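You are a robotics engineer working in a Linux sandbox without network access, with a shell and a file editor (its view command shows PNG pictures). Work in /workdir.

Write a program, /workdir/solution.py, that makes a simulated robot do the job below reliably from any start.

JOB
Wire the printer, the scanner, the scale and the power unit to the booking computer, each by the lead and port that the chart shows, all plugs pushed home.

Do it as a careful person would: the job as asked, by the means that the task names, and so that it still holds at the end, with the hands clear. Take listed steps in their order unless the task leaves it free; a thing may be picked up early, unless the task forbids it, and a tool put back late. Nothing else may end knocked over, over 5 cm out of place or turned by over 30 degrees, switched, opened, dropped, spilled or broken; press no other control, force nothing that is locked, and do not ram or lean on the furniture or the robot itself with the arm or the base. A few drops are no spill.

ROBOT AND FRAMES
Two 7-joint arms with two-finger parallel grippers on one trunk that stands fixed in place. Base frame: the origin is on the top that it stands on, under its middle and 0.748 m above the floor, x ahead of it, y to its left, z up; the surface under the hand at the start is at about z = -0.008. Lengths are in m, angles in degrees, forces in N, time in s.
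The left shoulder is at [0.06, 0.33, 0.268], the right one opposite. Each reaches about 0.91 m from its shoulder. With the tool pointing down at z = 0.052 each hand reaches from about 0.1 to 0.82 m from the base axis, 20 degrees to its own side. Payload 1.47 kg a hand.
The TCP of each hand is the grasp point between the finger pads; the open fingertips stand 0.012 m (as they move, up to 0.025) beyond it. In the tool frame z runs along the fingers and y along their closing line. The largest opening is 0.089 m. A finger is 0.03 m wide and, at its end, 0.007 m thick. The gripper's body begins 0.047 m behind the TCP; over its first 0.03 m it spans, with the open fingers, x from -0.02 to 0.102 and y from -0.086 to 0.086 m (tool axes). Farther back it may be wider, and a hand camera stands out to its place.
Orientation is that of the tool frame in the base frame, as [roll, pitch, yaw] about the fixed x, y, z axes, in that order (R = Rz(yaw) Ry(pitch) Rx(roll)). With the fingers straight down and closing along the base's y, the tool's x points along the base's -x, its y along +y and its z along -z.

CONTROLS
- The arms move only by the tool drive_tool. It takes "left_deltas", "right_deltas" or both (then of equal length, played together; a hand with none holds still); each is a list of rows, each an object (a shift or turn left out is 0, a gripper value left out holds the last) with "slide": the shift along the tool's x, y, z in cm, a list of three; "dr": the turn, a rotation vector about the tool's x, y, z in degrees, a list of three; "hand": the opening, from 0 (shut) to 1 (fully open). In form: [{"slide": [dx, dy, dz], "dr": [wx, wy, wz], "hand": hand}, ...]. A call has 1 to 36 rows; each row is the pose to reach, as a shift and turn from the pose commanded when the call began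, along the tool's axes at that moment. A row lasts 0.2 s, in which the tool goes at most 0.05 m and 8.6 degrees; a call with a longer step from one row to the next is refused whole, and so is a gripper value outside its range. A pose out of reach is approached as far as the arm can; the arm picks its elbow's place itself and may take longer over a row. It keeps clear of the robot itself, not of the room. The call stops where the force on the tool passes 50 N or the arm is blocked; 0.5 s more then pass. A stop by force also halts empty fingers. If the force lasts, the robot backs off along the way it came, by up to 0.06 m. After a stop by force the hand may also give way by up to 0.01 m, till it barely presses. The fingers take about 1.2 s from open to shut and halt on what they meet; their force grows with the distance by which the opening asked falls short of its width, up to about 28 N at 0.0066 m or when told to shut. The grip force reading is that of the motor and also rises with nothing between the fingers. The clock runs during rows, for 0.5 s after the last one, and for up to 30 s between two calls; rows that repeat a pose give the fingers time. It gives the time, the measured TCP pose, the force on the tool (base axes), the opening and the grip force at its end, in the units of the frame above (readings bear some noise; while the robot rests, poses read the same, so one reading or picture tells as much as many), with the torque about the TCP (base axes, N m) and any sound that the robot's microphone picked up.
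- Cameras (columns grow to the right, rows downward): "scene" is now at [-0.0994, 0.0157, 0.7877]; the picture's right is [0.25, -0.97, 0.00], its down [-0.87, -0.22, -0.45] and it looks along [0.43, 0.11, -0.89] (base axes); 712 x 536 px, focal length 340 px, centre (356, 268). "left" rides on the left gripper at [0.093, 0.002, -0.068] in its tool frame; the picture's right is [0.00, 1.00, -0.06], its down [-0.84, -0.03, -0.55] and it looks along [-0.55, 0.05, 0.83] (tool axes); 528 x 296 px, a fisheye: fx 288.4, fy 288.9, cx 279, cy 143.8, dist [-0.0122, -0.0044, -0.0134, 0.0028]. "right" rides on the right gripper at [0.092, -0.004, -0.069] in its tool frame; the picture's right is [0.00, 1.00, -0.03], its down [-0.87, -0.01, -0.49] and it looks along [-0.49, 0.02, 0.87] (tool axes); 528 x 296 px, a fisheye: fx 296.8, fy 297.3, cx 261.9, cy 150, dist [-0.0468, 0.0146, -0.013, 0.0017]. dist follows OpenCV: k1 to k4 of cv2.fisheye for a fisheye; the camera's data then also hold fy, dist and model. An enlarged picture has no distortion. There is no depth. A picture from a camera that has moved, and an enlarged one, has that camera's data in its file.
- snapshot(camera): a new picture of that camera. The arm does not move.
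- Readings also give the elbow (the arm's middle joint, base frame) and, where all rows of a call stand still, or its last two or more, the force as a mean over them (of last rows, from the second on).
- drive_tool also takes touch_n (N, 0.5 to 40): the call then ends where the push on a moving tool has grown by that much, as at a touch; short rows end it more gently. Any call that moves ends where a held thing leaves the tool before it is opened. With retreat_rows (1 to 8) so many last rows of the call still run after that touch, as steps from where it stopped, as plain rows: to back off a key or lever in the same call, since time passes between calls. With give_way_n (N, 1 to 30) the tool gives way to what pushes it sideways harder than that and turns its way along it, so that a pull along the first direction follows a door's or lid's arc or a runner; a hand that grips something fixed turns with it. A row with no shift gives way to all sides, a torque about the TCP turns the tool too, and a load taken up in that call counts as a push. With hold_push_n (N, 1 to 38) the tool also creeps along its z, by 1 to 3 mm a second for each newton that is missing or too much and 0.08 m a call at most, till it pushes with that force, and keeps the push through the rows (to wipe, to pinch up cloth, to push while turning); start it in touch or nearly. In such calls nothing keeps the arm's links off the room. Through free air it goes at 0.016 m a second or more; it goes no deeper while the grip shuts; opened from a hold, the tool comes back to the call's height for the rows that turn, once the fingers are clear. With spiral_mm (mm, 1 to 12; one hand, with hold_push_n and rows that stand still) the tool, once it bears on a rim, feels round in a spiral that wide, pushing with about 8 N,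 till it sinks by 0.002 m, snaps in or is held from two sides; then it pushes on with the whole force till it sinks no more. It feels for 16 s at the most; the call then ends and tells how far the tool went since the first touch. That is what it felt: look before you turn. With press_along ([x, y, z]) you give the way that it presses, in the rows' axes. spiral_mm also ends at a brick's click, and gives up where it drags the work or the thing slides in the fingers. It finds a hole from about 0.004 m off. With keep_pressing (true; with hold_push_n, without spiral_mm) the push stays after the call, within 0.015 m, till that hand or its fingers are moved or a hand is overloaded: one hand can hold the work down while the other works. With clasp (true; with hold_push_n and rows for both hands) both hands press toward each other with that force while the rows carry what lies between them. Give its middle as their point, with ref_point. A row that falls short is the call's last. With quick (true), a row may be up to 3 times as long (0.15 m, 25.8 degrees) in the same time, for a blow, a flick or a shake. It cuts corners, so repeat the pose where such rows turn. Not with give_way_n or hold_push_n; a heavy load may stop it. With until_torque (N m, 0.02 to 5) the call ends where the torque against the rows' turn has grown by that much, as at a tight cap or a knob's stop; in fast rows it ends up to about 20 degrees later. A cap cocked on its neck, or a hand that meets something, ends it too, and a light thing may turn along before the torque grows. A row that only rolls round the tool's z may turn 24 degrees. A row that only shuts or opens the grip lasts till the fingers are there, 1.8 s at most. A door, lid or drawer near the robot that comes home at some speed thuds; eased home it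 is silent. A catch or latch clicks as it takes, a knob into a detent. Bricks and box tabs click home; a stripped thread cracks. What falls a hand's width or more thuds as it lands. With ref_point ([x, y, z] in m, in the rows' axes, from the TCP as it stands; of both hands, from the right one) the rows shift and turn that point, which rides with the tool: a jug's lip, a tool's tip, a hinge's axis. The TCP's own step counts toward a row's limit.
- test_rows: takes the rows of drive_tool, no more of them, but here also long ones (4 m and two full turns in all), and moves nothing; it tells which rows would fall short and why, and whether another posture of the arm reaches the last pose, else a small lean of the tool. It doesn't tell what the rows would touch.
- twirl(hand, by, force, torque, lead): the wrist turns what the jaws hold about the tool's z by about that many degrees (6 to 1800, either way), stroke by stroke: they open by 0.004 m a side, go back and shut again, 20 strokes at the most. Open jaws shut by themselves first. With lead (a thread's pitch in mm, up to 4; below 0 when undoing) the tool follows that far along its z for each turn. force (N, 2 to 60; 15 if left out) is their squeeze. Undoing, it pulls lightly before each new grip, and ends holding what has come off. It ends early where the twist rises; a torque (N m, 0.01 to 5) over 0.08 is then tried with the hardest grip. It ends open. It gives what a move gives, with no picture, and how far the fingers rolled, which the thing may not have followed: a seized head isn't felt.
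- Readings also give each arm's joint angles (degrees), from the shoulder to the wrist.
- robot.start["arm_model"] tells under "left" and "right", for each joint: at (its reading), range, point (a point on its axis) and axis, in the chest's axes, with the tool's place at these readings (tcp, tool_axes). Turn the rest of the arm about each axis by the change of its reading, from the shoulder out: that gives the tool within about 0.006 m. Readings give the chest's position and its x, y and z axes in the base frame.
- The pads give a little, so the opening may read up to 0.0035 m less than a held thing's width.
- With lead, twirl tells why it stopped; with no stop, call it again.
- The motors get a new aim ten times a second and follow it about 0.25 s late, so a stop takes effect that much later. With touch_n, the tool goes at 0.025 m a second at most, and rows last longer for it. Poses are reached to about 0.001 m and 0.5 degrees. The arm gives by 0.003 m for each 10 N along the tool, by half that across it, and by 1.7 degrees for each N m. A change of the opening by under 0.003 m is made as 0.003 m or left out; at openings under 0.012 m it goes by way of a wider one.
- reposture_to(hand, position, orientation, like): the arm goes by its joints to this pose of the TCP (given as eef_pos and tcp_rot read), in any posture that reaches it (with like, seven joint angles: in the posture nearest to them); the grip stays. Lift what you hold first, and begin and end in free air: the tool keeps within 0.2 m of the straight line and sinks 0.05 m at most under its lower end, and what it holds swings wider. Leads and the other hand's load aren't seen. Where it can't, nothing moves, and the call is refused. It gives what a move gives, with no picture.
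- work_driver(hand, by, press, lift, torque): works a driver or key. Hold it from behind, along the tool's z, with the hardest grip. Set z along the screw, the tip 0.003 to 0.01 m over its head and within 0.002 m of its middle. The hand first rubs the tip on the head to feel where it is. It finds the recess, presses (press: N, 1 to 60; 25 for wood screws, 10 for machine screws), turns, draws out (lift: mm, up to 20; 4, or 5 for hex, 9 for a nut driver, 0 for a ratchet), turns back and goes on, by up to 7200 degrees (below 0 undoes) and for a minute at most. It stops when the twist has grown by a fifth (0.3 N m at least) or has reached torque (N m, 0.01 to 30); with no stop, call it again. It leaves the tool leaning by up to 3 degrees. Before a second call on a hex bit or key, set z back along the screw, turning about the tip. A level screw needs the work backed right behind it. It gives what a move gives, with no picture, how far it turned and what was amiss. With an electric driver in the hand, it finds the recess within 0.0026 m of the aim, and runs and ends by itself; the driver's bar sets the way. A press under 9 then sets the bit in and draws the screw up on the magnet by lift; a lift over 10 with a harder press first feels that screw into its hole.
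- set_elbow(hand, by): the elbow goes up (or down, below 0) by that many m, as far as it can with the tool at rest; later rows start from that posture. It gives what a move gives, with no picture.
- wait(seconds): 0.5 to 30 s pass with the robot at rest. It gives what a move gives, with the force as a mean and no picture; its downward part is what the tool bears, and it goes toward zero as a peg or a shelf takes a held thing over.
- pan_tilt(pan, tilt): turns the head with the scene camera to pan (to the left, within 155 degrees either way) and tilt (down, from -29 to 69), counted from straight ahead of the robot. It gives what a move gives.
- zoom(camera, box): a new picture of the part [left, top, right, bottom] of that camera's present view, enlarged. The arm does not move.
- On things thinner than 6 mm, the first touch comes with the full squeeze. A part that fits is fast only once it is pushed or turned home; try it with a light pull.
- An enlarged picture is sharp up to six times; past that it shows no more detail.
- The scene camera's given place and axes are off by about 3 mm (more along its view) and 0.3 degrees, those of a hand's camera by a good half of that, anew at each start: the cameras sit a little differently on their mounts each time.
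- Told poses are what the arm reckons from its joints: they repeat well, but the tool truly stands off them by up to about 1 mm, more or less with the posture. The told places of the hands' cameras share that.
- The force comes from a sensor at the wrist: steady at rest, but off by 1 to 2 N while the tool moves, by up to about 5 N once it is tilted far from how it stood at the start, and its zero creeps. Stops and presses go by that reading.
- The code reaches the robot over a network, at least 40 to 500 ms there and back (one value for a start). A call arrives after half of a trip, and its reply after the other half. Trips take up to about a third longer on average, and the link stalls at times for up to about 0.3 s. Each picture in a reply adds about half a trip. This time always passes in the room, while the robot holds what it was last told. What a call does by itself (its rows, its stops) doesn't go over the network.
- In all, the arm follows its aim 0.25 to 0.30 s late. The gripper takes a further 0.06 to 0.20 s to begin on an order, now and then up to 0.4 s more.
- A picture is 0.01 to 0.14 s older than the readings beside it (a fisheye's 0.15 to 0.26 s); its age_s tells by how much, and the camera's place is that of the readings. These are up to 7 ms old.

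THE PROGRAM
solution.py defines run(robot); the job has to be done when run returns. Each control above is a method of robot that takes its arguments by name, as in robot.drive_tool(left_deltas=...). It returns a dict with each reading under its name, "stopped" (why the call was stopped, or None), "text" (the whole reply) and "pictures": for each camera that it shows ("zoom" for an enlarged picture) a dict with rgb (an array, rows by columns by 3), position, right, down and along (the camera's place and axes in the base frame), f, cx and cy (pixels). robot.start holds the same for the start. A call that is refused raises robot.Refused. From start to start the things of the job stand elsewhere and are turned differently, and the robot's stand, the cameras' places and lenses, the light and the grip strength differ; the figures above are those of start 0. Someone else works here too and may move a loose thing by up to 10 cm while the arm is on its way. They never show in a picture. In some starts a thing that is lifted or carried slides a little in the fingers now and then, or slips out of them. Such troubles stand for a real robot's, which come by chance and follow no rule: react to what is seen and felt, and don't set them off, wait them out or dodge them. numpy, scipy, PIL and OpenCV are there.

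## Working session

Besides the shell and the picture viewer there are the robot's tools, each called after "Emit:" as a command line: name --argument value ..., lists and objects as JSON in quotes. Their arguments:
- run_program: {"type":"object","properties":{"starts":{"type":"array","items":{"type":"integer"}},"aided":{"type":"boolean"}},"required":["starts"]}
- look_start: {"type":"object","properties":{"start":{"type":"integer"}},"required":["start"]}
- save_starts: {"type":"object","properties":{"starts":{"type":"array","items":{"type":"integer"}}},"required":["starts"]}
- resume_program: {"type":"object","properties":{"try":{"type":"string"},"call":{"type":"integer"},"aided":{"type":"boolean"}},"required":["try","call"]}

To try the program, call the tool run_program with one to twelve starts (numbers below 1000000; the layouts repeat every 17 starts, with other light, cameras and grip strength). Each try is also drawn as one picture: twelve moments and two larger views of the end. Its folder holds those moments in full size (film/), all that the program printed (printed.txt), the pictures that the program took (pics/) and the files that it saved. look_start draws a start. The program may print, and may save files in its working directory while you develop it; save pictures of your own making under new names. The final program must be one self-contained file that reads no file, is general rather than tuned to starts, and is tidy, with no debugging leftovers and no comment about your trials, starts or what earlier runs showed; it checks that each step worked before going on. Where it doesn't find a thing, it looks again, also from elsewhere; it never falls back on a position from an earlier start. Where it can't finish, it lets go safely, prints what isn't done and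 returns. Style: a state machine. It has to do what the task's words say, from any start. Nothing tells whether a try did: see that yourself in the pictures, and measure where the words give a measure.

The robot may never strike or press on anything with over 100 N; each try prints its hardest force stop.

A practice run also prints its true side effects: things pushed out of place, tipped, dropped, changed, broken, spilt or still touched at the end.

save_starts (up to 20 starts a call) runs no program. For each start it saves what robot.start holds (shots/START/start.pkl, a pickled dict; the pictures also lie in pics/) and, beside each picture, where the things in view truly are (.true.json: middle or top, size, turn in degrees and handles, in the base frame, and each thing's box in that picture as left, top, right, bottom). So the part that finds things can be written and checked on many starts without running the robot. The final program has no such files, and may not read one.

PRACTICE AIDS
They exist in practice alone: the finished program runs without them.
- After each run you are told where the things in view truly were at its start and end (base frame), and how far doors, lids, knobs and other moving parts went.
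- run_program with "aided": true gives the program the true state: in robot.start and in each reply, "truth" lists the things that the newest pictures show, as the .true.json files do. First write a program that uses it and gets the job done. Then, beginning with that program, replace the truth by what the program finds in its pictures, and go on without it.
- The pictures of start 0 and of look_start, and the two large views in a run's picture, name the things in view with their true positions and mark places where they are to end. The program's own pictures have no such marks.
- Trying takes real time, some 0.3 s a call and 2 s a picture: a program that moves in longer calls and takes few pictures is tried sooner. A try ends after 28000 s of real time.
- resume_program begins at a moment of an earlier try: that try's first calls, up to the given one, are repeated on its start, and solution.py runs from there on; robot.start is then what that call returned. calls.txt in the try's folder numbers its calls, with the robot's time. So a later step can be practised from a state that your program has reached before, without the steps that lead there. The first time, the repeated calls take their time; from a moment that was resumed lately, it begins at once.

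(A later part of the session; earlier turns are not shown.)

```bash
cd /workdir && cat src/e_desk.py
```

```text
# ---------------------------------------------------------------- what is known about the desk

RAIL_HEIGHT = 0.05
BASE_RADIUS = 0.066
CARRYING_HEIGHT = 0.04
LOOP_DEPTH = 0.175
SLOTS = {"COMPUTER": 0.0, "SCALE": -0.22, "SCANNER": 0.1925, "PRINTER": 0.33, "POWER UNIT": -0.36}
# A plug's score in a picture: from FAINT on it may be there, from SURE on it is.
FAINT, SURE = 0.12, 0.3


@dataclass(eq=False)
class Device:
    """It is done when it stands against the rail, which takes the push of the plugs. seen is where the head saw it then."""
    name: str
    place: Place = None
    seen: Place = None
    done: bool = False
    failures: float = 0

    @property
    def shape(self):
        return DEVICES[self.name]

    def has_moved(self, place):
        before, slack = (self.seen, 0.002) if self.seen else (self.place, 0.03)
        x, y, _ = np.abs(before.local(place.origin))
        swing = np.radians(abs(place.heading - before.heading)) * self.shape.blocks[0].half[1]
        return max(x + swing, y / 2) > slack


@dataclass(eq=False)
class Port:
    """It is done when its plug is home. side is 1 for the left one of a lead's two ports and -1 for the right one."""
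    device: Device
    lead: Lead
    side: int
    label: str = None
    offset: float = 0.0
    partner: "Port" = None
    pushed: bool = False
    filled: bool = False
    awkward: bool = False
    shifted: bool = False
    kinked: bool = False
    failures: float = 0

    @property
    def done(self):
        return self.pushed and self.filled

    @property
    def place(self):
        return self.device.place.moved(FRONT, self.offset, PORT_HEIGHT)

    def looks_filled(self, view, device_place):
        neck = device_place.world(level_grid(FRONT - np.arange(0.02, 0.045, 0.002), [self.offset], PORT_HEIGHT + 0.003))
        steps = np.arange(-4, 5) * 0.001
        return view.sample(view.likeness(self.lead.colour), neck + level_grid(steps, steps)[:, None]).mean(axis=1).max() > 0.58

    def loop(self):
        """Points along the loop in which the lead lies when both of its ends are in, from this end on."""
        here, there, angles = self.place.origin, self.partner.place.origin, np.linspace(0, np.pi, 41)[:, None]
        return (here + there + np.cos(angles) * (here - there)) / 2 - np.sin(angles) * LOOP_DEPTH * self.place.axes[:, 0]

    def cuts_off(self, other, plug):
        """Whether this end of the loop runs between another port and its plug."""
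        (xs, ys, _), (x, y, _) = other.place.local(self.loop()[20::-1]).T, other.place.local(plug.origin)
        return other.side * ys[-1] > 0 and x > xs[0] and other.side * (y - np.interp(x, xs, ys)) > 0

    def harm(self, other, plug):
        """From 0 to 3, how much this lead, once in, is in the way of a plug that goes to another port of its kind."""
        if not plug or other is self or bool(other.label) != bool(self.label):
            return 0.0
        covers = np.interp(min(map(plug.distance, self.loop())), (0.02, 0.045), (3, 0))
        return max(covers, self.cuts_off(other, plug) * (1.5 if other.side == self.side else 3))

    def turn_from(self, plug):
        """The plug's heading against the port's, counted the way round that puts no loop into the lead."""
        return 90 * self.side + wrap(plug.heading - self.place.heading - 90 * self.side)

    def way(self, plug, goal=None):
        """Places that take a plug over the other leads and clear of the devices to a goal, or else to just below the port.

        A plug that is to be laid down stays low, as a cord that gets a kink in the air rolls its plug over.
        """
        port, lead, height = self.place, self.lead, CARRYING_HEIGHT / (2 if goal else 1)
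        goal = goal or port.moved(-BODY / 2 - lead.tip - 0.014, 0, -0.010 - lead.height / 2)
        start, end = (*port.local(plug.origin), self.turn_from(plug)), (*port.local(goal.origin), goal.heading - port.heading)
        raised = np.array([start, end])
        raised[:, 2] = height - PORT_HEIGHT
        across = np.linspace(*np.minimum(raised, (-0.1, np.inf, np.inf, np.inf)), 2 + int(abs(start[3] - end[3]) / 90))
        return [port.moved(*step) for step in (start, raised[0], *across, raised[1], end)]


class Desk:
    """Where the things are, and where there is room for a hand."""

    def __init__(self, middle, bases):
        self.middle, self.bases = middle, np.array(bases)[:, :2]
        self.devices = {name: Device(name) for name in SLOTS}
        self.computer = self.devices["COMPUTER"]
        self.ports = []
        self.height = 0.0
        self.row = None                  # the computer's place, along whose y the devices stand
        self.view = None                 # the head's last overview
        self.sight_error = np.zeros(3)   # from where the head sees a thing to where the hands find it

    def ports_of(self, device):
        return [port for port in self.ports if port.device is device]

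    def spots(self, near, far, pitch):
        return level_grid(np.arange(near, far, pitch), self.middle + np.arange(-0.75, 0.7, pitch), self.height)

    def depth(self, place):
        """How far a place lies in front of the row of devices."""
        return FRONT - self.row.local(place.origin)[0]

    # ------------------------------------------------------------ devices

    def update(self, view):
        """Finds the devices and their plugs in a new overview. One that has moved and still lacks a plug is seated anew."""
        self.view = view
        for device in self.devices.values():
            guess, ports = device.seen or device.place, self.ports_of(device)
            score, place = view.refine(device.shape, guess.moved(z=self.height - guess.origin[2])) if guess else (0, None)
            if score < 0.22 or not device.seen:
                place = view.best(device.shape, self.spots(0.24, 0.7, 0.01), np.arange(-84, 85, 12), 0.15, place)
            if not place:
                raise StepFailed(f"the {device.name} is not in sight")
            for port in ports:
                port.filled = port.looks_filled(view, place)
                TRACE("PORT", port.lead.colour, device.name, port.pushed, port.filled) if port.pushed != port.filled else None
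            if not device.done or device.has_moved(place):
                TRACE("moved", device.name, ((device.seen or device.place).local(place.origin) * 1000).round(1), round(place.heading - (device.seen or device.place).heading, 1)) if device.done else None
                device.done = device.done and all(port.done for port in ports)
                device.place, device.seen = Place(place.origin + self.sight_error, place.heading), None
            if device.done:
                device.seen = device.seen or place
        if self.computer.seen:
            self.sight_error = self.computer.place.origin - self.computer.seen.origin
        view.eye += self.sight_error

    def slot(self, device):
        if device.name == "POWER UNIT":
            return min(SLOTS[device.name], self.row.local(self.devices["SCALE"].place.origin)[1] - 0.135)
        return SLOTS[device.name]

    def far_from_slot(self, device):
        if device is self.computer:
            return False
        (x, y, _), turned = self.row.local(device.place.origin), device.place.heading - self.row.heading
        slide, aside, askew = (0.1, 0.025, 20) if device.name == "SCALE" else (0.03, 0.015, 9)
        return not -slide < x < 0.03 or abs(y - self.slot(device)) > aside or abs(turned) > askew

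    def way_to_slot(self, device):
        """Places for a device: up, clear of the rail for turning, square, along the rail, up to it and down."""
        (x, y, _), turned = self.row.local(device.place.origin), device.place.heading - self.row.heading
        behind = x > DEPTH / 2
        lift = 0.018 + RAIL_HEIGHT * behind
        swing = np.hypot(*device.shape.blocks[0].half[:2]) - DEPTH / 2 + 0.005
        free = x if behind else min(x, -swing * min(abs(turned) / 25, 1), -0.005)
        slot = self.slot(device)
        steps = [(x, y, 0, turned), (x, y, lift, turned), (free, y, lift, turned), (free, y, lift, 0),
                 (free, slot, lift, 0), (-0.005 - 0.005 * behind, slot, lift, 0), (-0.005, slot, 0, 0)]
        return [self.row.moved(*step) for step in steps]

    # ------------------------------------------------------------ leads

    def lead_spots(self, view, lead, width):
        """Spots on the open desk where the lead's colour shows, at least so wide."""
        tops = self.spots(-0.05, 0.55, 0.003) + 0.6 * lead.height * UP
        tops = tops[view.shows(tops)]
        column, row = view.project(tops)
        tops = tops[cv2.erode(view.likeness(lead.colour), view.square(width))[row.astype(int), column.astype(int)] > 0.3]
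        for device in self.devices.values():
            for block in self.solids(device):
                tops = tops[~block.hides(device.place.local(tops), device.place.local(view.eye))]
        return tops - 0.6 * lead.height * UP

    def loose_plugs(self, view, lead):
        """(score, place) for the lead's plugs that lie on the desk, the likeliest first."""
        spots = self.lead_spots(view, lead, 0.005)
        for port in self.ports:
            if port.filled and port.lead is lead:
                sight = port.place.at(-BODY / 2) - view.eye
                seeming = view.eye + sight * (self.height + lead.height / 2 - view.eye[2]) / sight[2]
                spots = spots[np.linalg.norm(spots - seeming, axis=1) > 0.035]
        found = [(score * (1 - 0.6 * self.runs_on(view, place, lead)), place)
                 for score, place in view.find(lead.plug, spots, np.arange(-180, 180, 15), 6)]
        return sorted((item for item in found if item[0] > FAINT), key=lambda item: -item[0])

    @staticmethod
    def runs_on(view, plug, lead):
        """From 0 to 1, how plainly the cord goes on past a plug's tip, as where a cord and its shadow only look like a plug."""
        ahead = level_grid(np.linspace(0.016, 0.05, 18), np.arange(-0.01, 0.0101, 0.001), CORD).reshape(18, -1, 3)
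        return view.sample(view.likeness(lead.colour), plug.world(ahead)).max(axis=1).min()

    def plug_for(self, port, found):
        """(score, place) of the plug for this port, among those found: a lead's left end goes to its left port."""
        def outward(item):
            return port.side * self.row.axes[:, 1] @ (item[1].at(0.1) - (port.place.origin + port.partner.place.origin) / 2)

        if not port.partner.filled:
            both = len(found) > 1 and found[1][0] > SURE
            found = [max(found[:2], key=outward)] if both else [item for item in found if outward(item) > 0]
        return found[0] if found else (0.0, None)

    def cord_from(self, start, lead):
        """Places along the lead's cord, in their order from a point near one of its ends, as far as the head can follow it."""
        spots = self.lead_spots(self.view, lead, 0.0)
        spots = spots[self.row.local(spots)[:, 0] < FRONT - 0.025]
        pieces = sorted(self.view.candidates(lead.cord, spots, np.arange(-90, 90, 10), 40, 0.5),
                        key=lambda piece: piece.distance(start))
        if not pieces or pieces[0].distance(start) > 0.12:
            return []
        gaps = np.array([[piece.distance(other.origin) for other in pieces] for piece in pieces])
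        lengths, before = dijkstra(minimum_spanning_tree(gaps * (gaps < 0.14)), False, 0, True)
        chain = [np.nan_to_num(lengths, posinf=0.0).argmax()]
        while chain[0]:
            chain.insert(0, before[chain[0]])
        return [pieces[index] for index in chain]

    def free_length(self, plug, lead):
        """How much of a lead shows from its plug on, before it passes under something. Black has to be darker than shadows."""
        xs, ys = np.arange(-0.35, FRONT - 0.01, 0.001), np.arange(-0.7, 0.7, 0.001)
        grid = self.row.world(level_grid(xs, ys, CORD)).reshape(len(xs), -1, 3)
        mask = self.view.sample(self.view.likeness(lead.colour), grid) > 0.62
        if lead.colour == "BLACK":
            light, near = self.view.sample(self.view.features["light"], grid), np.linalg.norm(grid - plug.origin, axis=2)
            mask = mask & (near < 0.04) | (light < 0.65 * np.percentile(light[near < 0.04], 3))
        x, y, _ = (self.row.local(plug.origin) - (xs[0], ys[0], 0)) / 0.001
        outlines, _ = cv2.findContours(np.uint8(mask), cv2.RETR_EXTERNAL, cv2.CHAIN_APPROX_NONE)
        return max((0.0005 * cv2.arcLength(outline, True) for outline in outlines
                    if cv2.pointPolygonTest(outline, (y, x), True) > -1), default=0.0)

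    def crosses_a_lead(self, plug, goal, lead):
        """Whether the straight way from a plug to a point goes over another lead."""
        way = np.linspace(plug.origin, (*goal[:2], plug.origin[2]), 200) + CORD * UP
        others = self.view.sample(self.view.strands(LEADS.keys() - {lead.colour}), way[None])[0]
        return np.any(others[np.linalg.norm(way - way[0], axis=1) > 0.03] > 0.6)

    def lies_alone(self, place, lead, gap):
        """Whether fingers that are so far open can take the lead at a place without another one."""
        fingers = place.world(level_grid(np.arange(-0.02, 0.019, 0.002), np.linspace(-1, 1, 25) * (gap / 2 + 0.004), CORD / 2))
        return all(self.view.sample(self.view.likeness(colour), fingers[None]).mean() < (0.12 if colour == "BLACK" else 0.03)
                   for colour in LEADS if colour != lead.colour)

    def trapped(self, port, place):
        """Whether a plug that is brought back from this place would hook a lead from the other side that is already in."""
        return any(other.filled and other.partner.filled and other.label and other.side != port.side and other.cuts_off(port, place)
                   for other in self.ports_of(port.device))

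    def in_a_jam(self, port, plugs):
        """Whether this lead, once in, would be in another's way, while its own plug lies where others would be in its way."""
        return (not port.shifted and sum(port.harm(*item) for item in plugs.items()) > 2.5
                and sum(other.harm(port, plugs[port]) for other in plugs) > 2)

    def difficulty(self, port, plugs):
        """The outer ends go in before those at the computer, which draws the leads apart.

        Of each kind, a plug comes the sooner the more freely it lies and the less its lead will be in the others' way.
        """
        plug, lead = plugs[port], port.lead
        cost = 0.4 * port.failures ** 2 + 10.0 * (port.device is self.computer)
        harm = sum(port.harm(*item) for item in plugs.items())
        if not plug:
            return cost + harm + 3.0
        pinned = np.interp(self.free_length(plug, lead), (0.05, 0.1, 0.27, 0.32), (3, 1.2, 0.6, 0))
        pinned *= 3 if self.crosses_a_lead(plug, port.place.at(-0.12), lead) else 1
        crowded = 0.0 if self.lies_alone(plug, lead, lead.opening) else 1.5
        if self.depth(plug) < 0.1 and not self.has_room(plug, lead):
            harm = 0.0
        return cost + 4.0 * self.depth(plug) + pinned + crowded + (min(harm, 2.5) if self.in_a_jam(port, plugs) else harm)

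    # ------------------------------------------------------------ room for the hand

    def solids(self, device):
        """The device's blocks and those of the plugs in it."""
        return device.shape.blocks + [Block((FRONT - 0.045, FRONT), span(port.lead.width, port.offset), span(0.012, PORT_HEIGHT), 0.0, None)
                                      for port in self.ports_of(device) if port.filled]

    def clearance(self, pose, gap, but=None):
        """The least distance from the hand to the devices, the plugs in them and the arms' bases."""
        points = pose[0] + hand_outline(gap) @ pose[1].T
        near = [device for device in self.devices.values() if device is not but and device.place.distance(pose[0]) < 0.3]
        distances = [block.distance(device.place.local(points)).min() for device in near for block in self.solids(device)]
        return min(distances + [np.linalg.norm(points[:, None, :2] - self.bases, axis=2).min() - BASE_RADIUS])

    def has_room(self, plug, lead, hold=STRAIGHT):
        return self.clearance(hold.at(plug), lead.opening) > (0.002 if hold.tilt else 0.006)

    def holds_for(self, plug, lead):
        """The holds on a plug for which there is room. Near a device the hand tilts away, as far as the plug's height allows."""
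        spread = lead.opening / 2 + FINGER_THICKNESS
        most = (lead.height - 0.0025) / (spread + lead.width / 2)
        for degrees in (0, 180):
            tilted = (Hold(degrees, np.degrees(np.arcsin(sine)), spread * abs(sine)) for sine in most * np.array([0.6, -0.6, 0.8, -0.8, 1, -1]))
            roomiest = max(tilted, key=lambda hold: min(self.clearance(hold.at(plug), lead.opening), 0.007))
            yield from [hold for hold in (Hold(degrees), roomiest) if self.has_room(plug, lead, hold)][:1]

    def near_a_base(self, place):
        return np.linalg.norm(self.bases - place.origin[:2], axis=1).min() < 0.21

    def in_the_open(self, place):
        return self.depth(place) > 0.085 and not self.near_a_base(place)

    def barest(self, places, own_colour=None):
        """The place with the most bare desk round it and behind it."""
        bare = np.maximum(self.view.likeness("desk"), self.view.likeness(own_colour or "desk"))
        patch = level_grid(np.arange(-0.09, 0.04, 0.002), np.arange(-0.036, 0.037, 0.002))
        weights = 1 / (0.01 + np.hypot(patch[:, 0] / 2, patch[:, 1]))
        return max(places, key=lambda place: self.view.sample(bare, place.world(patch)[None])[0] @ weights)

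    def resting_place(self, port):
        """A bare place for a plug before its port, out of the other leads' way and turned as an evenly bent cord turns it."""
        def drawbacks(place):
            return 4 * (not self.in_the_open(place)) + round(sum(other.harm(port, place) for other in self.ports))

        places = [port.place.moved(-depth, port.side * aside, -PORT_HEIGHT, port.side * 400 * (depth - 0.04))
                  for depth in np.arange(0.1, 0.25 if port.label else 0.16, 0.015) for aside in np.arange(-0.045, 0.1, 0.015)]
        ratings = [drawbacks(place) for place in places]
        return self.barest([place for place, rating in zip(places, ratings) if rating == min(ratings)], port.lead.colour)

    def unbending_places(self, port, plug):
        """Places for a plug at which its cord lies drawn out and is bent sharply away from the port."""
        anchor = port.partner.place.moved(-0.06, 0.0, -PORT_HEIGHT)
        bends = [anchor.moved(degrees=port.side * degrees).at(0.27) for degrees in (122, 110, 135)] * bool(port.partner.filled)
        places = [Place(bend, port.place.heading + port.side * 230).moved(0.05) for bend in bends + [plug.at(-0.05)]]
        return [place for place in places if self.in_the_open(place)]

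    def pulls(self, port, plug):
        """(piece of the cord, shift) for pulls that draw a plug out to about where that piece lies, without stretching the lead."""
        lead, anchor = port.lead, port.partner.place.moved(-0.04)
        cord = self.cord_from(plug.at(-0.04), lead) if plug else self.cord_from(anchor.at(-0.04), lead)[::-1]
        for index, piece in enumerate(cord):
            end, rest = plug or cord[0], cord[index:] + [anchor]
            length = sum(one.distance(other.origin) for one, other in zip(rest, rest[1:])) if port.partner.filled else np.inf
            if (plug and plug.distance(piece.origin) < 0.045 or length < 0.08 or self.trapped(port, piece)
                    or self.near_a_base(piece) or not self.lies_alone(piece, lead, CORD_OPENING)):
                continue
            onward = bearing(rest[1].origin - ([end] + cord)[index].origin)
            goals = [Place(piece.origin, onward + degrees).moved(share * (0.07 + end.distance(piece.origin)))
                     for share in (1.0, 0.6) for degrees in sorted(range(-75, 76, 15), key=abs)]
            yield from [(piece, goal.origin - piece.origin) for goal in goals
                        if self.in_the_open(goal) and goal.distance(anchor.origin) < length - 0.01][:1]

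    def landing(self, view, plug, lead, hold):
        """How far ahead of their hold on a plug, and how far open, the fingers can come down between the leads, if anywhere."""
        own = [block.corners(0.0015) for block in lead.plug.blocks] + [lead.plug.blocks[1].corners(0.003) - (0.012, 0, 0)]
        strands = view.without(view.strands(LEADS), [plug.world(corners) for corners in own])
        beside = [(ahead, lead.opening) for ahead in sorted(np.arange(-7, 17) * 0.003, key=abs)]
        for ahead, gap in beside + [(lead.tip + 0.039, 0.0), (-0.028, 0.012)]:
            across = np.linspace(-1, 1, 23) * (gap / 2 + 0.008)
            fingers = plug.moved(ahead).world(np.vstack([level_grid(np.arange(-0.022, 0.012, 0.002), across, z) for z in (0.003, 0.022)]))
            if view.sample(strands, fingers[None]).mean() < 0.005 and self.has_room(plug.moved(ahead), lead, hold):
                return ahead, gap
        return None
```

```bash
cd /workdir && cat src/c_arm.py src/d_cameras.py
```

```text
# ---------------------------------------------------------------- arms

class Linkage:
    """Kinematics of one arm: a shoulder of three joints, an elbow and an offset wrist."""

    def __init__(self, model, chest):
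        self.limits = np.array(model["range"], float)
        points, axes = np.array(model["point"] + [model["tcp"]]) + chest, np.array(model["axis"], float)
        tool_axes = np.array(model["tool_axes"]).T
        for i, angle in enumerate(model["at"]):
            back = rotation_matrix(-angle * axes[i] / np.linalg.norm(axes[i]))
            points[i:] = points[i] + (points[i:] - points[i]) @ back.T
            axes[i:] = axes[i:] @ back.T
            tool_axes = back @ tool_axes
        self.signs = np.sign(axes.sum(axis=1))
        self.shoulder, self.flange = points[1], np.round(tool_axes)
        self.upper, self.fore, self.hand = np.diff(points[[1, 3, 5, 7]], axis=0) * (1, 0, 1)

    def forward(self, angles):
        """The tool's position and axes, a point on each joint's axis, and those axes."""
        frame, point, points, axes = np.eye(3), self.shoulder, [], []
        links = {3: self.upper, 4: self.fore, 6: self.hand}
        for i, angle in enumerate(angles * self.signs):
            if i in links:
                point = point + frame @ links[i]
            points.append(point)
            axes.append(frame[:, 2 - i % 2] * self.signs[i])
            frame = frame @ turn("zy"[i % 2], angle)
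        return point, frame @ self.flange, np.array(points), np.array(axes)

    def postures(self, position, axes):
        """Joint angles that give the pose, for a range of angles of the last joint."""
        upper, fore = np.linalg.norm(self.upper), np.linalg.norm(self.fore)
        straight = bearing(self.upper[::-2]) - bearing(self.fore[::-2])
        for last in np.arange(-168.0, 169.0, 6.0):
            wrist_axes = axes @ self.flange.T @ turn("z", -last)
            reach = position - wrist_axes @ self.hand - self.shoulder
            cosine = (reach @ reach - upper ** 2 - fore ** 2) / (2 * upper * fore)
            if abs(cosine) >= 1:
                continue
            elbow = straight + np.degrees(np.arccos(cosine))
            own_reach = self.upper + turn("y", elbow) @ self.fore
            aim = turn("z", bearing(reach)) @ turn("y", bearing((reach[2], np.hypot(*reach[:2]))))
            untilt = turn("y", -bearing(own_reach[::-2]))
            forearm, hinge = (untilt @ turn("y", elbow))[:, 2], aim.T @ wrist_axes[:, 1]
            cosine = -forearm[2] * hinge[2] / (forearm[0] * np.hypot(*hinge[:2]) + 1e-12)
            if abs(cosine) >= 1:
                continue
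            for side in (1, -1):
                frame = aim @ turn("z", bearing(hinge) + side * np.degrees(np.arccos(cosine))) @ untilt
                first, second, third = bearing(frame[:, 2]), np.degrees(np.arccos(frame[2, 2])), bearing(frame[2] * (-1, 1, 1))
                if abs(third) > 90:
                    first, second, third = wrap(first + 180), -second, wrap(third + 180)
                rest = (frame @ turn("y", elbow)).T @ wrist_axes
                fifth, sixth = bearing((rest[1, 1], -rest[0, 1])), bearing((rest[2, 2], -rest[2, 0]))
                yield np.array([first, second, third, elbow, fifth, sixth, last]) * self.signs

    def strain(self, angles, points):
        """How awkward a posture is: joints near their stops, the elbow low or far to one side."""
        room = np.minimum(angles - self.limits[:, 0], self.limits[:, 1] - angles)
        reach, elbow = points[5] - self.shoulder, points[3] - self.shoulder
        elbow = elbow - reach * (elbow @ reach) / (reach @ reach)
        sideways = elbow @ np.cross(UP, reach) / np.hypot(*reach[:2])
        swivel = np.degrees(np.arcsin(min(abs(sideways) / np.linalg.norm(elbow), 1.0)))
        if room.min() < 3 or swivel > 60 or elbow[2] < 0:
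            return np.inf
        return (swivel / 30) ** 2 + np.sum(np.maximum(1 - room / 20, 0) ** 2) * 4 + (angles[5] < 0)

    def route_strain(self, angles, route):
        """The worst strain when the route is followed from a posture with the least joint motion."""
        position, axes, points, hinges = self.forward(angles)
        worst = self.strain(angles, points)
        for start, goal in zip(route, route[1:]):
            for target, target_axes in poses_between(start, goal, 0.02, 5.0):
                if worst == np.inf:
                    return worst
                error = np.r_[target - position, np.radians(rotation_vector(target_axes @ axes.T))]
                jacobian = np.vstack([np.cross(hinges, position - points).T, hinges.T])
                step = jacobian.T @ np.linalg.solve(jacobian @ jacobian.T + 1e-5 * np.eye(6), error)
                angles = angles + np.degrees(step)
                position, axes, points, hinges = self.forward(angles)
                reached = np.linalg.norm(target - position) < 0.01
                worst = max(worst, self.strain(angles, points)) if reached else np.inf
        return worst

    def starts(self, route):
        """(strain, angles) of the easiest posture from which the route can be followed, for each way of holding the wrist."""
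        easiest = {}
        for angles in self.postures(*route[0]):
            kind, strain = (angles[5] > 0, angles[6] > 0), self.route_strain(angles, route)
            if strain < easiest.get(kind, (np.inf,))[0]:
                easiest[kind] = (strain, angles)
        return easiest.values()


FULL_OPENING = 0.089
FINGERTIP = 0.025
FINGER_HALF_WIDTH = 0.015
FINGER_THICKNESS = 0.007
GRIP_POINT = -0.0055
TRAVEL_HEIGHT = 0.27
LOOKING_HEIGHT = 0.15
PARKED = np.array([0.0, -50.0, -25.0, 105.0, 0.0, 125.0, 0.0])
TURNING = np.array([10.0, -50.0, 0.0, 110.0])


@lru_cache
def hand_outline(gap):
    """Points on the outside of the fingers, the gripper's body and the camera, in the tool's frame."""
    points = []
    for above_tips in np.arange(0.0, 0.18, 0.006):
        side = gap / 2 + np.interp(above_tips, (0.0, 0.044, 0.058, 0.072, 0.1), (FINGER_THICKNESS, 0.018, 0.032, 0.038, 0.044))
        front = np.interp(above_tips, (0.05, 0.072, 0.1, 0.12), (FINGER_HALF_WIDTH, 0.02, 0.02, 0.04))
        points.append(level_grid((-front, 0.0, front), np.linspace(-side, side, 7), FINGERTIP - above_tips))
        if above_tips > 0.07:
            points.append(level_grid(np.linspace(0.03, 0.115, 6), (-0.025, 0.025), FINGERTIP - above_tips))
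    return np.vstack(points)


def finger_corners(gap, side):
    """The corners of a solid round one finger, in the tool's frame."""
    return np.vstack([level_grid((-0.018, 0.018), side * (gap / 2 + np.array([-0.002, thickness])), z)
                      for thickness, z in ((0.009, FINGERTIP + 0.002), (0.028, -0.035))])


@dataclass(frozen=True)
class Hold:
    """How a hand stands to a plug: turned, tilted to one side, and with the fingertips so high over its underside."""
    degrees: float = 0.0
    tilt: float = 0.0
    tips: float = 0.0013

    def at(self, place):
        """The hand's pose, with the front of the plug's body clear of the fingers."""
        axes = place.axes @ turn("x", self.tilt) @ tool(self.degrees)
        return place.at(GRIP_POINT, 0.0, self.tips) - FINGERTIP * axes[:, 2], axes


STRAIGHT = Hold()


class Arm:
    """One arm. It keeps track of the commanded pose, from which drive_tool counts its rows."""

    def __init__(self, robot, side):
        self.robot, self.side = robot, side
        self.linkage = Linkage(robot.start["arm_model"][side], np.array(robot.start["chest position"]))
        self.reply = robot.start
        self.aim = self.first_pose = self.pose

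    def read(self, name):
        return np.array(self.reply[f"{self.side}_{name}"], float)

    @property
    def pose(self):
        return self.position, Rotation.from_euler("xyz", self.read("tcp_rot"), degrees=True).as_matrix()

    @property
    def position(self):
        return self.read("eef_pos")

    @property
    def force(self):
        return self.read("ft_force")

    @property
    def gap(self):
        return float(self.read("finger_gap"))

    def rows(self, poses):
        origin, axes = self.aim
        return [{"slide": (100 * axes.T @ (position - origin)).tolist(),
                 "dr": rotation_vector(axes.T @ goal).tolist()} for position, goal in poses]

    def drive(self, position=None, axes=None, gap=None, step=0.03, turn_step=7.5, rest=1, **options):
        """Goes in a straight line. Tells whether nothing stopped it."""
        goal = (self.aim[0] if position is None else np.array(position, float), self.aim[1] if axes is None else axes)
        poses = poses_between(self.aim, goal, step, turn_step) + [goal] * rest
        while poses:
            batch, poses = poses[:22], poses[22:]
            rows = self.rows(batch)
            if gap is not None:
                rows[0]["hand"] = min(gap / FULL_OPENING, 1.0)
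            self.reply = self.robot.drive_tool(**{f"{self.side}_deltas": rows}, **options)
            DEBUG(self, goal)
            if "out of reach" in self.reply["text"]:
                self.aim = self.pose
                raise StepFailed(f"a pose is out of the {self.side} arm's reach")
            if self.reply["stopped"]:
                self.aim = self.pose
                return False
            self.aim = batch[-1]
        return True

    def move(self, *pose, **options):
        if not self.drive(*pose, **options):
            raise StepFailed(f"the {self.side} arm was stopped: {self.reply['stopped']}")

    def settle(self, position, axes, **options):
        """Goes to a pose in free air and takes out the error that is left."""
        self.move(position, axes, rest=2, **options)
        for _ in range(2):
            reached, reached_axes = self.pose
            if np.linalg.norm(position - reached) > 0.006:
                raise StepFailed(f"something is in the way of the {self.side} hand")
            if np.linalg.norm(position - reached) > 0.0003 or np.linalg.norm(rotation_vector(axes @ reached_axes.T)) > 0.3:
                self.move(self.aim[0] + position - reached, axes @ reached_axes.T @ self.aim[1], rest=2)

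    def touch(self, shift):
        """Feels along the shift. Gives the position where the hand met something."""
        if self.drive(self.aim[0] + shift, step=0.0025, touch_n=4):
            raise StepFailed("the hand felt nothing where something should be")
        return self.position

    def grip(self, gap):
        self.drive(gap=gap, rest=3)

    def can_follow(self, route):
        poses = [pose for start, goal in zip([self.aim] + route, route) for pose in poses_between(start, goal, 1.0, 45.0)]
        text = self.robot.test_rows(**{f"{self.side}_deltas": self.rows(poses)})["text"]
        TRACE(text[:300]) if "fall short" in text else None
        return "fall short" not in text

    def over(self, position, axes):
        """A pose high over the desk and well within reach, near the one given."""
        outward = (position - self.linkage.shoulder)[:2]
        outward *= np.clip(np.linalg.norm(outward), 0.24, 0.52) / np.linalg.norm(outward)
        return np.array([*(self.linkage.shoulder[:2] + outward), TRAVEL_HEIGHT]), axes

    def rise(self):
        if self.position[2] < TRAVEL_HEIGHT - 0.01:
            for position in (self.aim[0] + 0.04 * UP, self.over(*self.aim)[0]):
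                with suppress(StepFailed):
                    self.drive(position, rest=0)

    def swing_to(self, angles, splits=2):
        """Goes by the joints, in halves if the way is too wide for one go. Tells whether it got there."""
        present = self.read("joint angles")
        if np.abs(present - angles).max() < 2:
            return True
        position, axes, _, _ = self.linkage.forward(angles)
        try:
            self.reply = self.robot.reposture_to(
                hand=self.side, position=position.tolist(), like=angles.tolist(),
                orientation=Rotation.from_matrix(axes).as_euler("xyz", degrees=True).tolist())
        except self.robot.Refused:
            TRACE("refused", self.side, present.round(), angles.round()) if not splits else None
            return splits > 0 and self.swing_to((present + angles) / 2, splits - 1) and self.swing_to(angles, splits - 1)
        self.aim = self.pose
        TRACE("posture", self.side, angles.round(), self.read("joint angles").round(), self.reply["stopped"]) if self.reply["stopped"] or np.abs(angles - self.read("joint angles")).max() > 12 else None
        return not self.reply["stopped"]

    def take_posture(self, angles):
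        """Rises and goes to a posture. A wrist that has to turn over does so high up, where there is room."""
        self.rise()
        ends = (self.read("joint angles"), angles)
        stops = [np.r_[TURNING, (end[4], -85, 0) if end[5] < 0 else PARKED[4:]] for end in ends]
        return all(self.swing_to(stop) for stop in stops * int(abs(stops[0][4] - stops[1][4]) > 90) + [angles])

    def park(self, swing=0.0):
        """Folds the arm up out of the head's view, swung inward about its base by so many degrees."""
        if not self.take_posture(PARKED + swing * np.eye(7)[0]):
            raise StepFailed(f"the {self.side} arm does not get out of the way")
# ---------------------------------------------------------------- cameras

class Cameras:
    """Takes the pictures and evens out the cameras' colours and mounting errors."""

    def __init__(self, robot):
        self.robot = robot
        self.first = {name: View(picture) for name, picture in robot.start["pictures"].items()}
        head = self.first["scene"]
        self.middle = (head.eye - head.axes[:, 2] * head.eye[2] / head.axes[2, 2])[1]
        self.errors = {"left": np.zeros(3), "right": np.zeros(3)}
        self.desk_colour = None

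    def enlarge(self, name, point, size):
        half, whole = np.array(size) / 2, self.first[name]
        middle = np.clip(point, half, whole.rgb.shape[1::-1] - half)
        return self.robot.zoom(camera=name, box=[int(edge) for edge in np.r_[middle - half, middle + half]])["pictures"]["zoom"]

    def overview(self, with_chart=False):
        whole = View(self.robot.snapshot(camera="scene")["pictures"]["scene"])
        points = [(0.62, self.middle - 0.08, 0.13)] * with_chart + [(0.36, self.middle + y, 0.0) for y in (0.32, -0.44, -0.04)]
        size = np.array(whole.rgb.shape[1::-1]) / 2.8
        view = View(mosaic(whole.picture, [self.enlarge("scene", whole.project(np.array(point)), size) for point in points], 3))
        view.desk_colour = usual_colour(view.flatten((0.32, self.middle, 0.0), *np.eye(3)[:2], 0.14, 0.8, 0.005))
        pixels = view.rgb[::4, ::4].reshape(-1, 3)
        white = pixels[(pixels.mean(axis=1) > 1.15 * view.desk_colour.mean()) & (pixels.max(axis=1) < 250)
                       & (pixels.min(axis=1) > 0.7 * pixels.max(axis=1))]
        if len(white):
            view.balance = OFF_WHITE / np.median(white / white[:, 1:2], axis=0)
        self.desk_colour = view.desk_colour * view.balance
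        return view

    def close_up(self, arm, point=None, size=280):
        """What the hand's camera sees: all of it, or a square of that many pixels round a point."""
        position, axes = arm.pose
        if point is None:
            picture = self.robot.snapshot(camera=arm.side)["pictures"][arm.side]
        else:
            as_at_first = arm.first_pose[0] + arm.first_pose[1] @ axes.T @ (point - position)
            picture = self.enlarge(arm.side, self.first[arm.side].project(as_at_first), (size, size))
        view = View({**picture, "position": np.array(picture["position"]) + axes @ self.errors[arm.side]})
        view.fingers = [position + finger_corners(arm.gap, side) @ axes.T for side in (1, -1)]
        desk = level_grid(np.arange(0.1, 0.39, 0.01), self.middle + np.arange(-0.6, 0.45, 0.01))
        desk = desk[view.shows(desk)]
        view.desk_colour = usual_colour(view.sample(view.rgb, desk[None]) if len(desk) > 100 else view.rgb)
        view.balance = self.desk_colour / view.desk_colour * view.desk_colour[1] / self.desk_colour[1]
        return view

    def calibrate(self, arm):
        """Corrects the place of the hand's camera by where it sees the shut fingers against the bare desk."""
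        position, axes = arm.pose
        corner = position + axes @ (FINGER_HALF_WIDTH, 0.0, FINGERTIP)
        view, pitch = self.close_up(arm, corner, 120), 0.0001
        light = np.log(view.flatten(corner, axes[:, 1], -axes[:, 2], 0.04, 0.04, pitch).mean(axis=2) + 6)
        model = np.pad(np.zeros((50, 140), np.float32), ((0, 20), (20, 20)), constant_values=1)
        _, fit, _, (column, row) = cv2.minMaxLoc(cv2.matchTemplate(light, model, cv2.TM_CCOEFF_NORMED))
        error = -pitch * np.array([0, column + 90 - 200, row + 50 - 200])
        sight = axes.T @ (corner - view.eye)
        TRACE("calibrate", arm.side, round(fit, 2), (error * 1000).round(1))
        SAVE("calib", view, arm.pose)
        if fit > 0.5 and np.linalg.norm(error) < 0.008:
            self.errors[arm.side] += error - sight * (error @ sight) / (sight @ sight)
```

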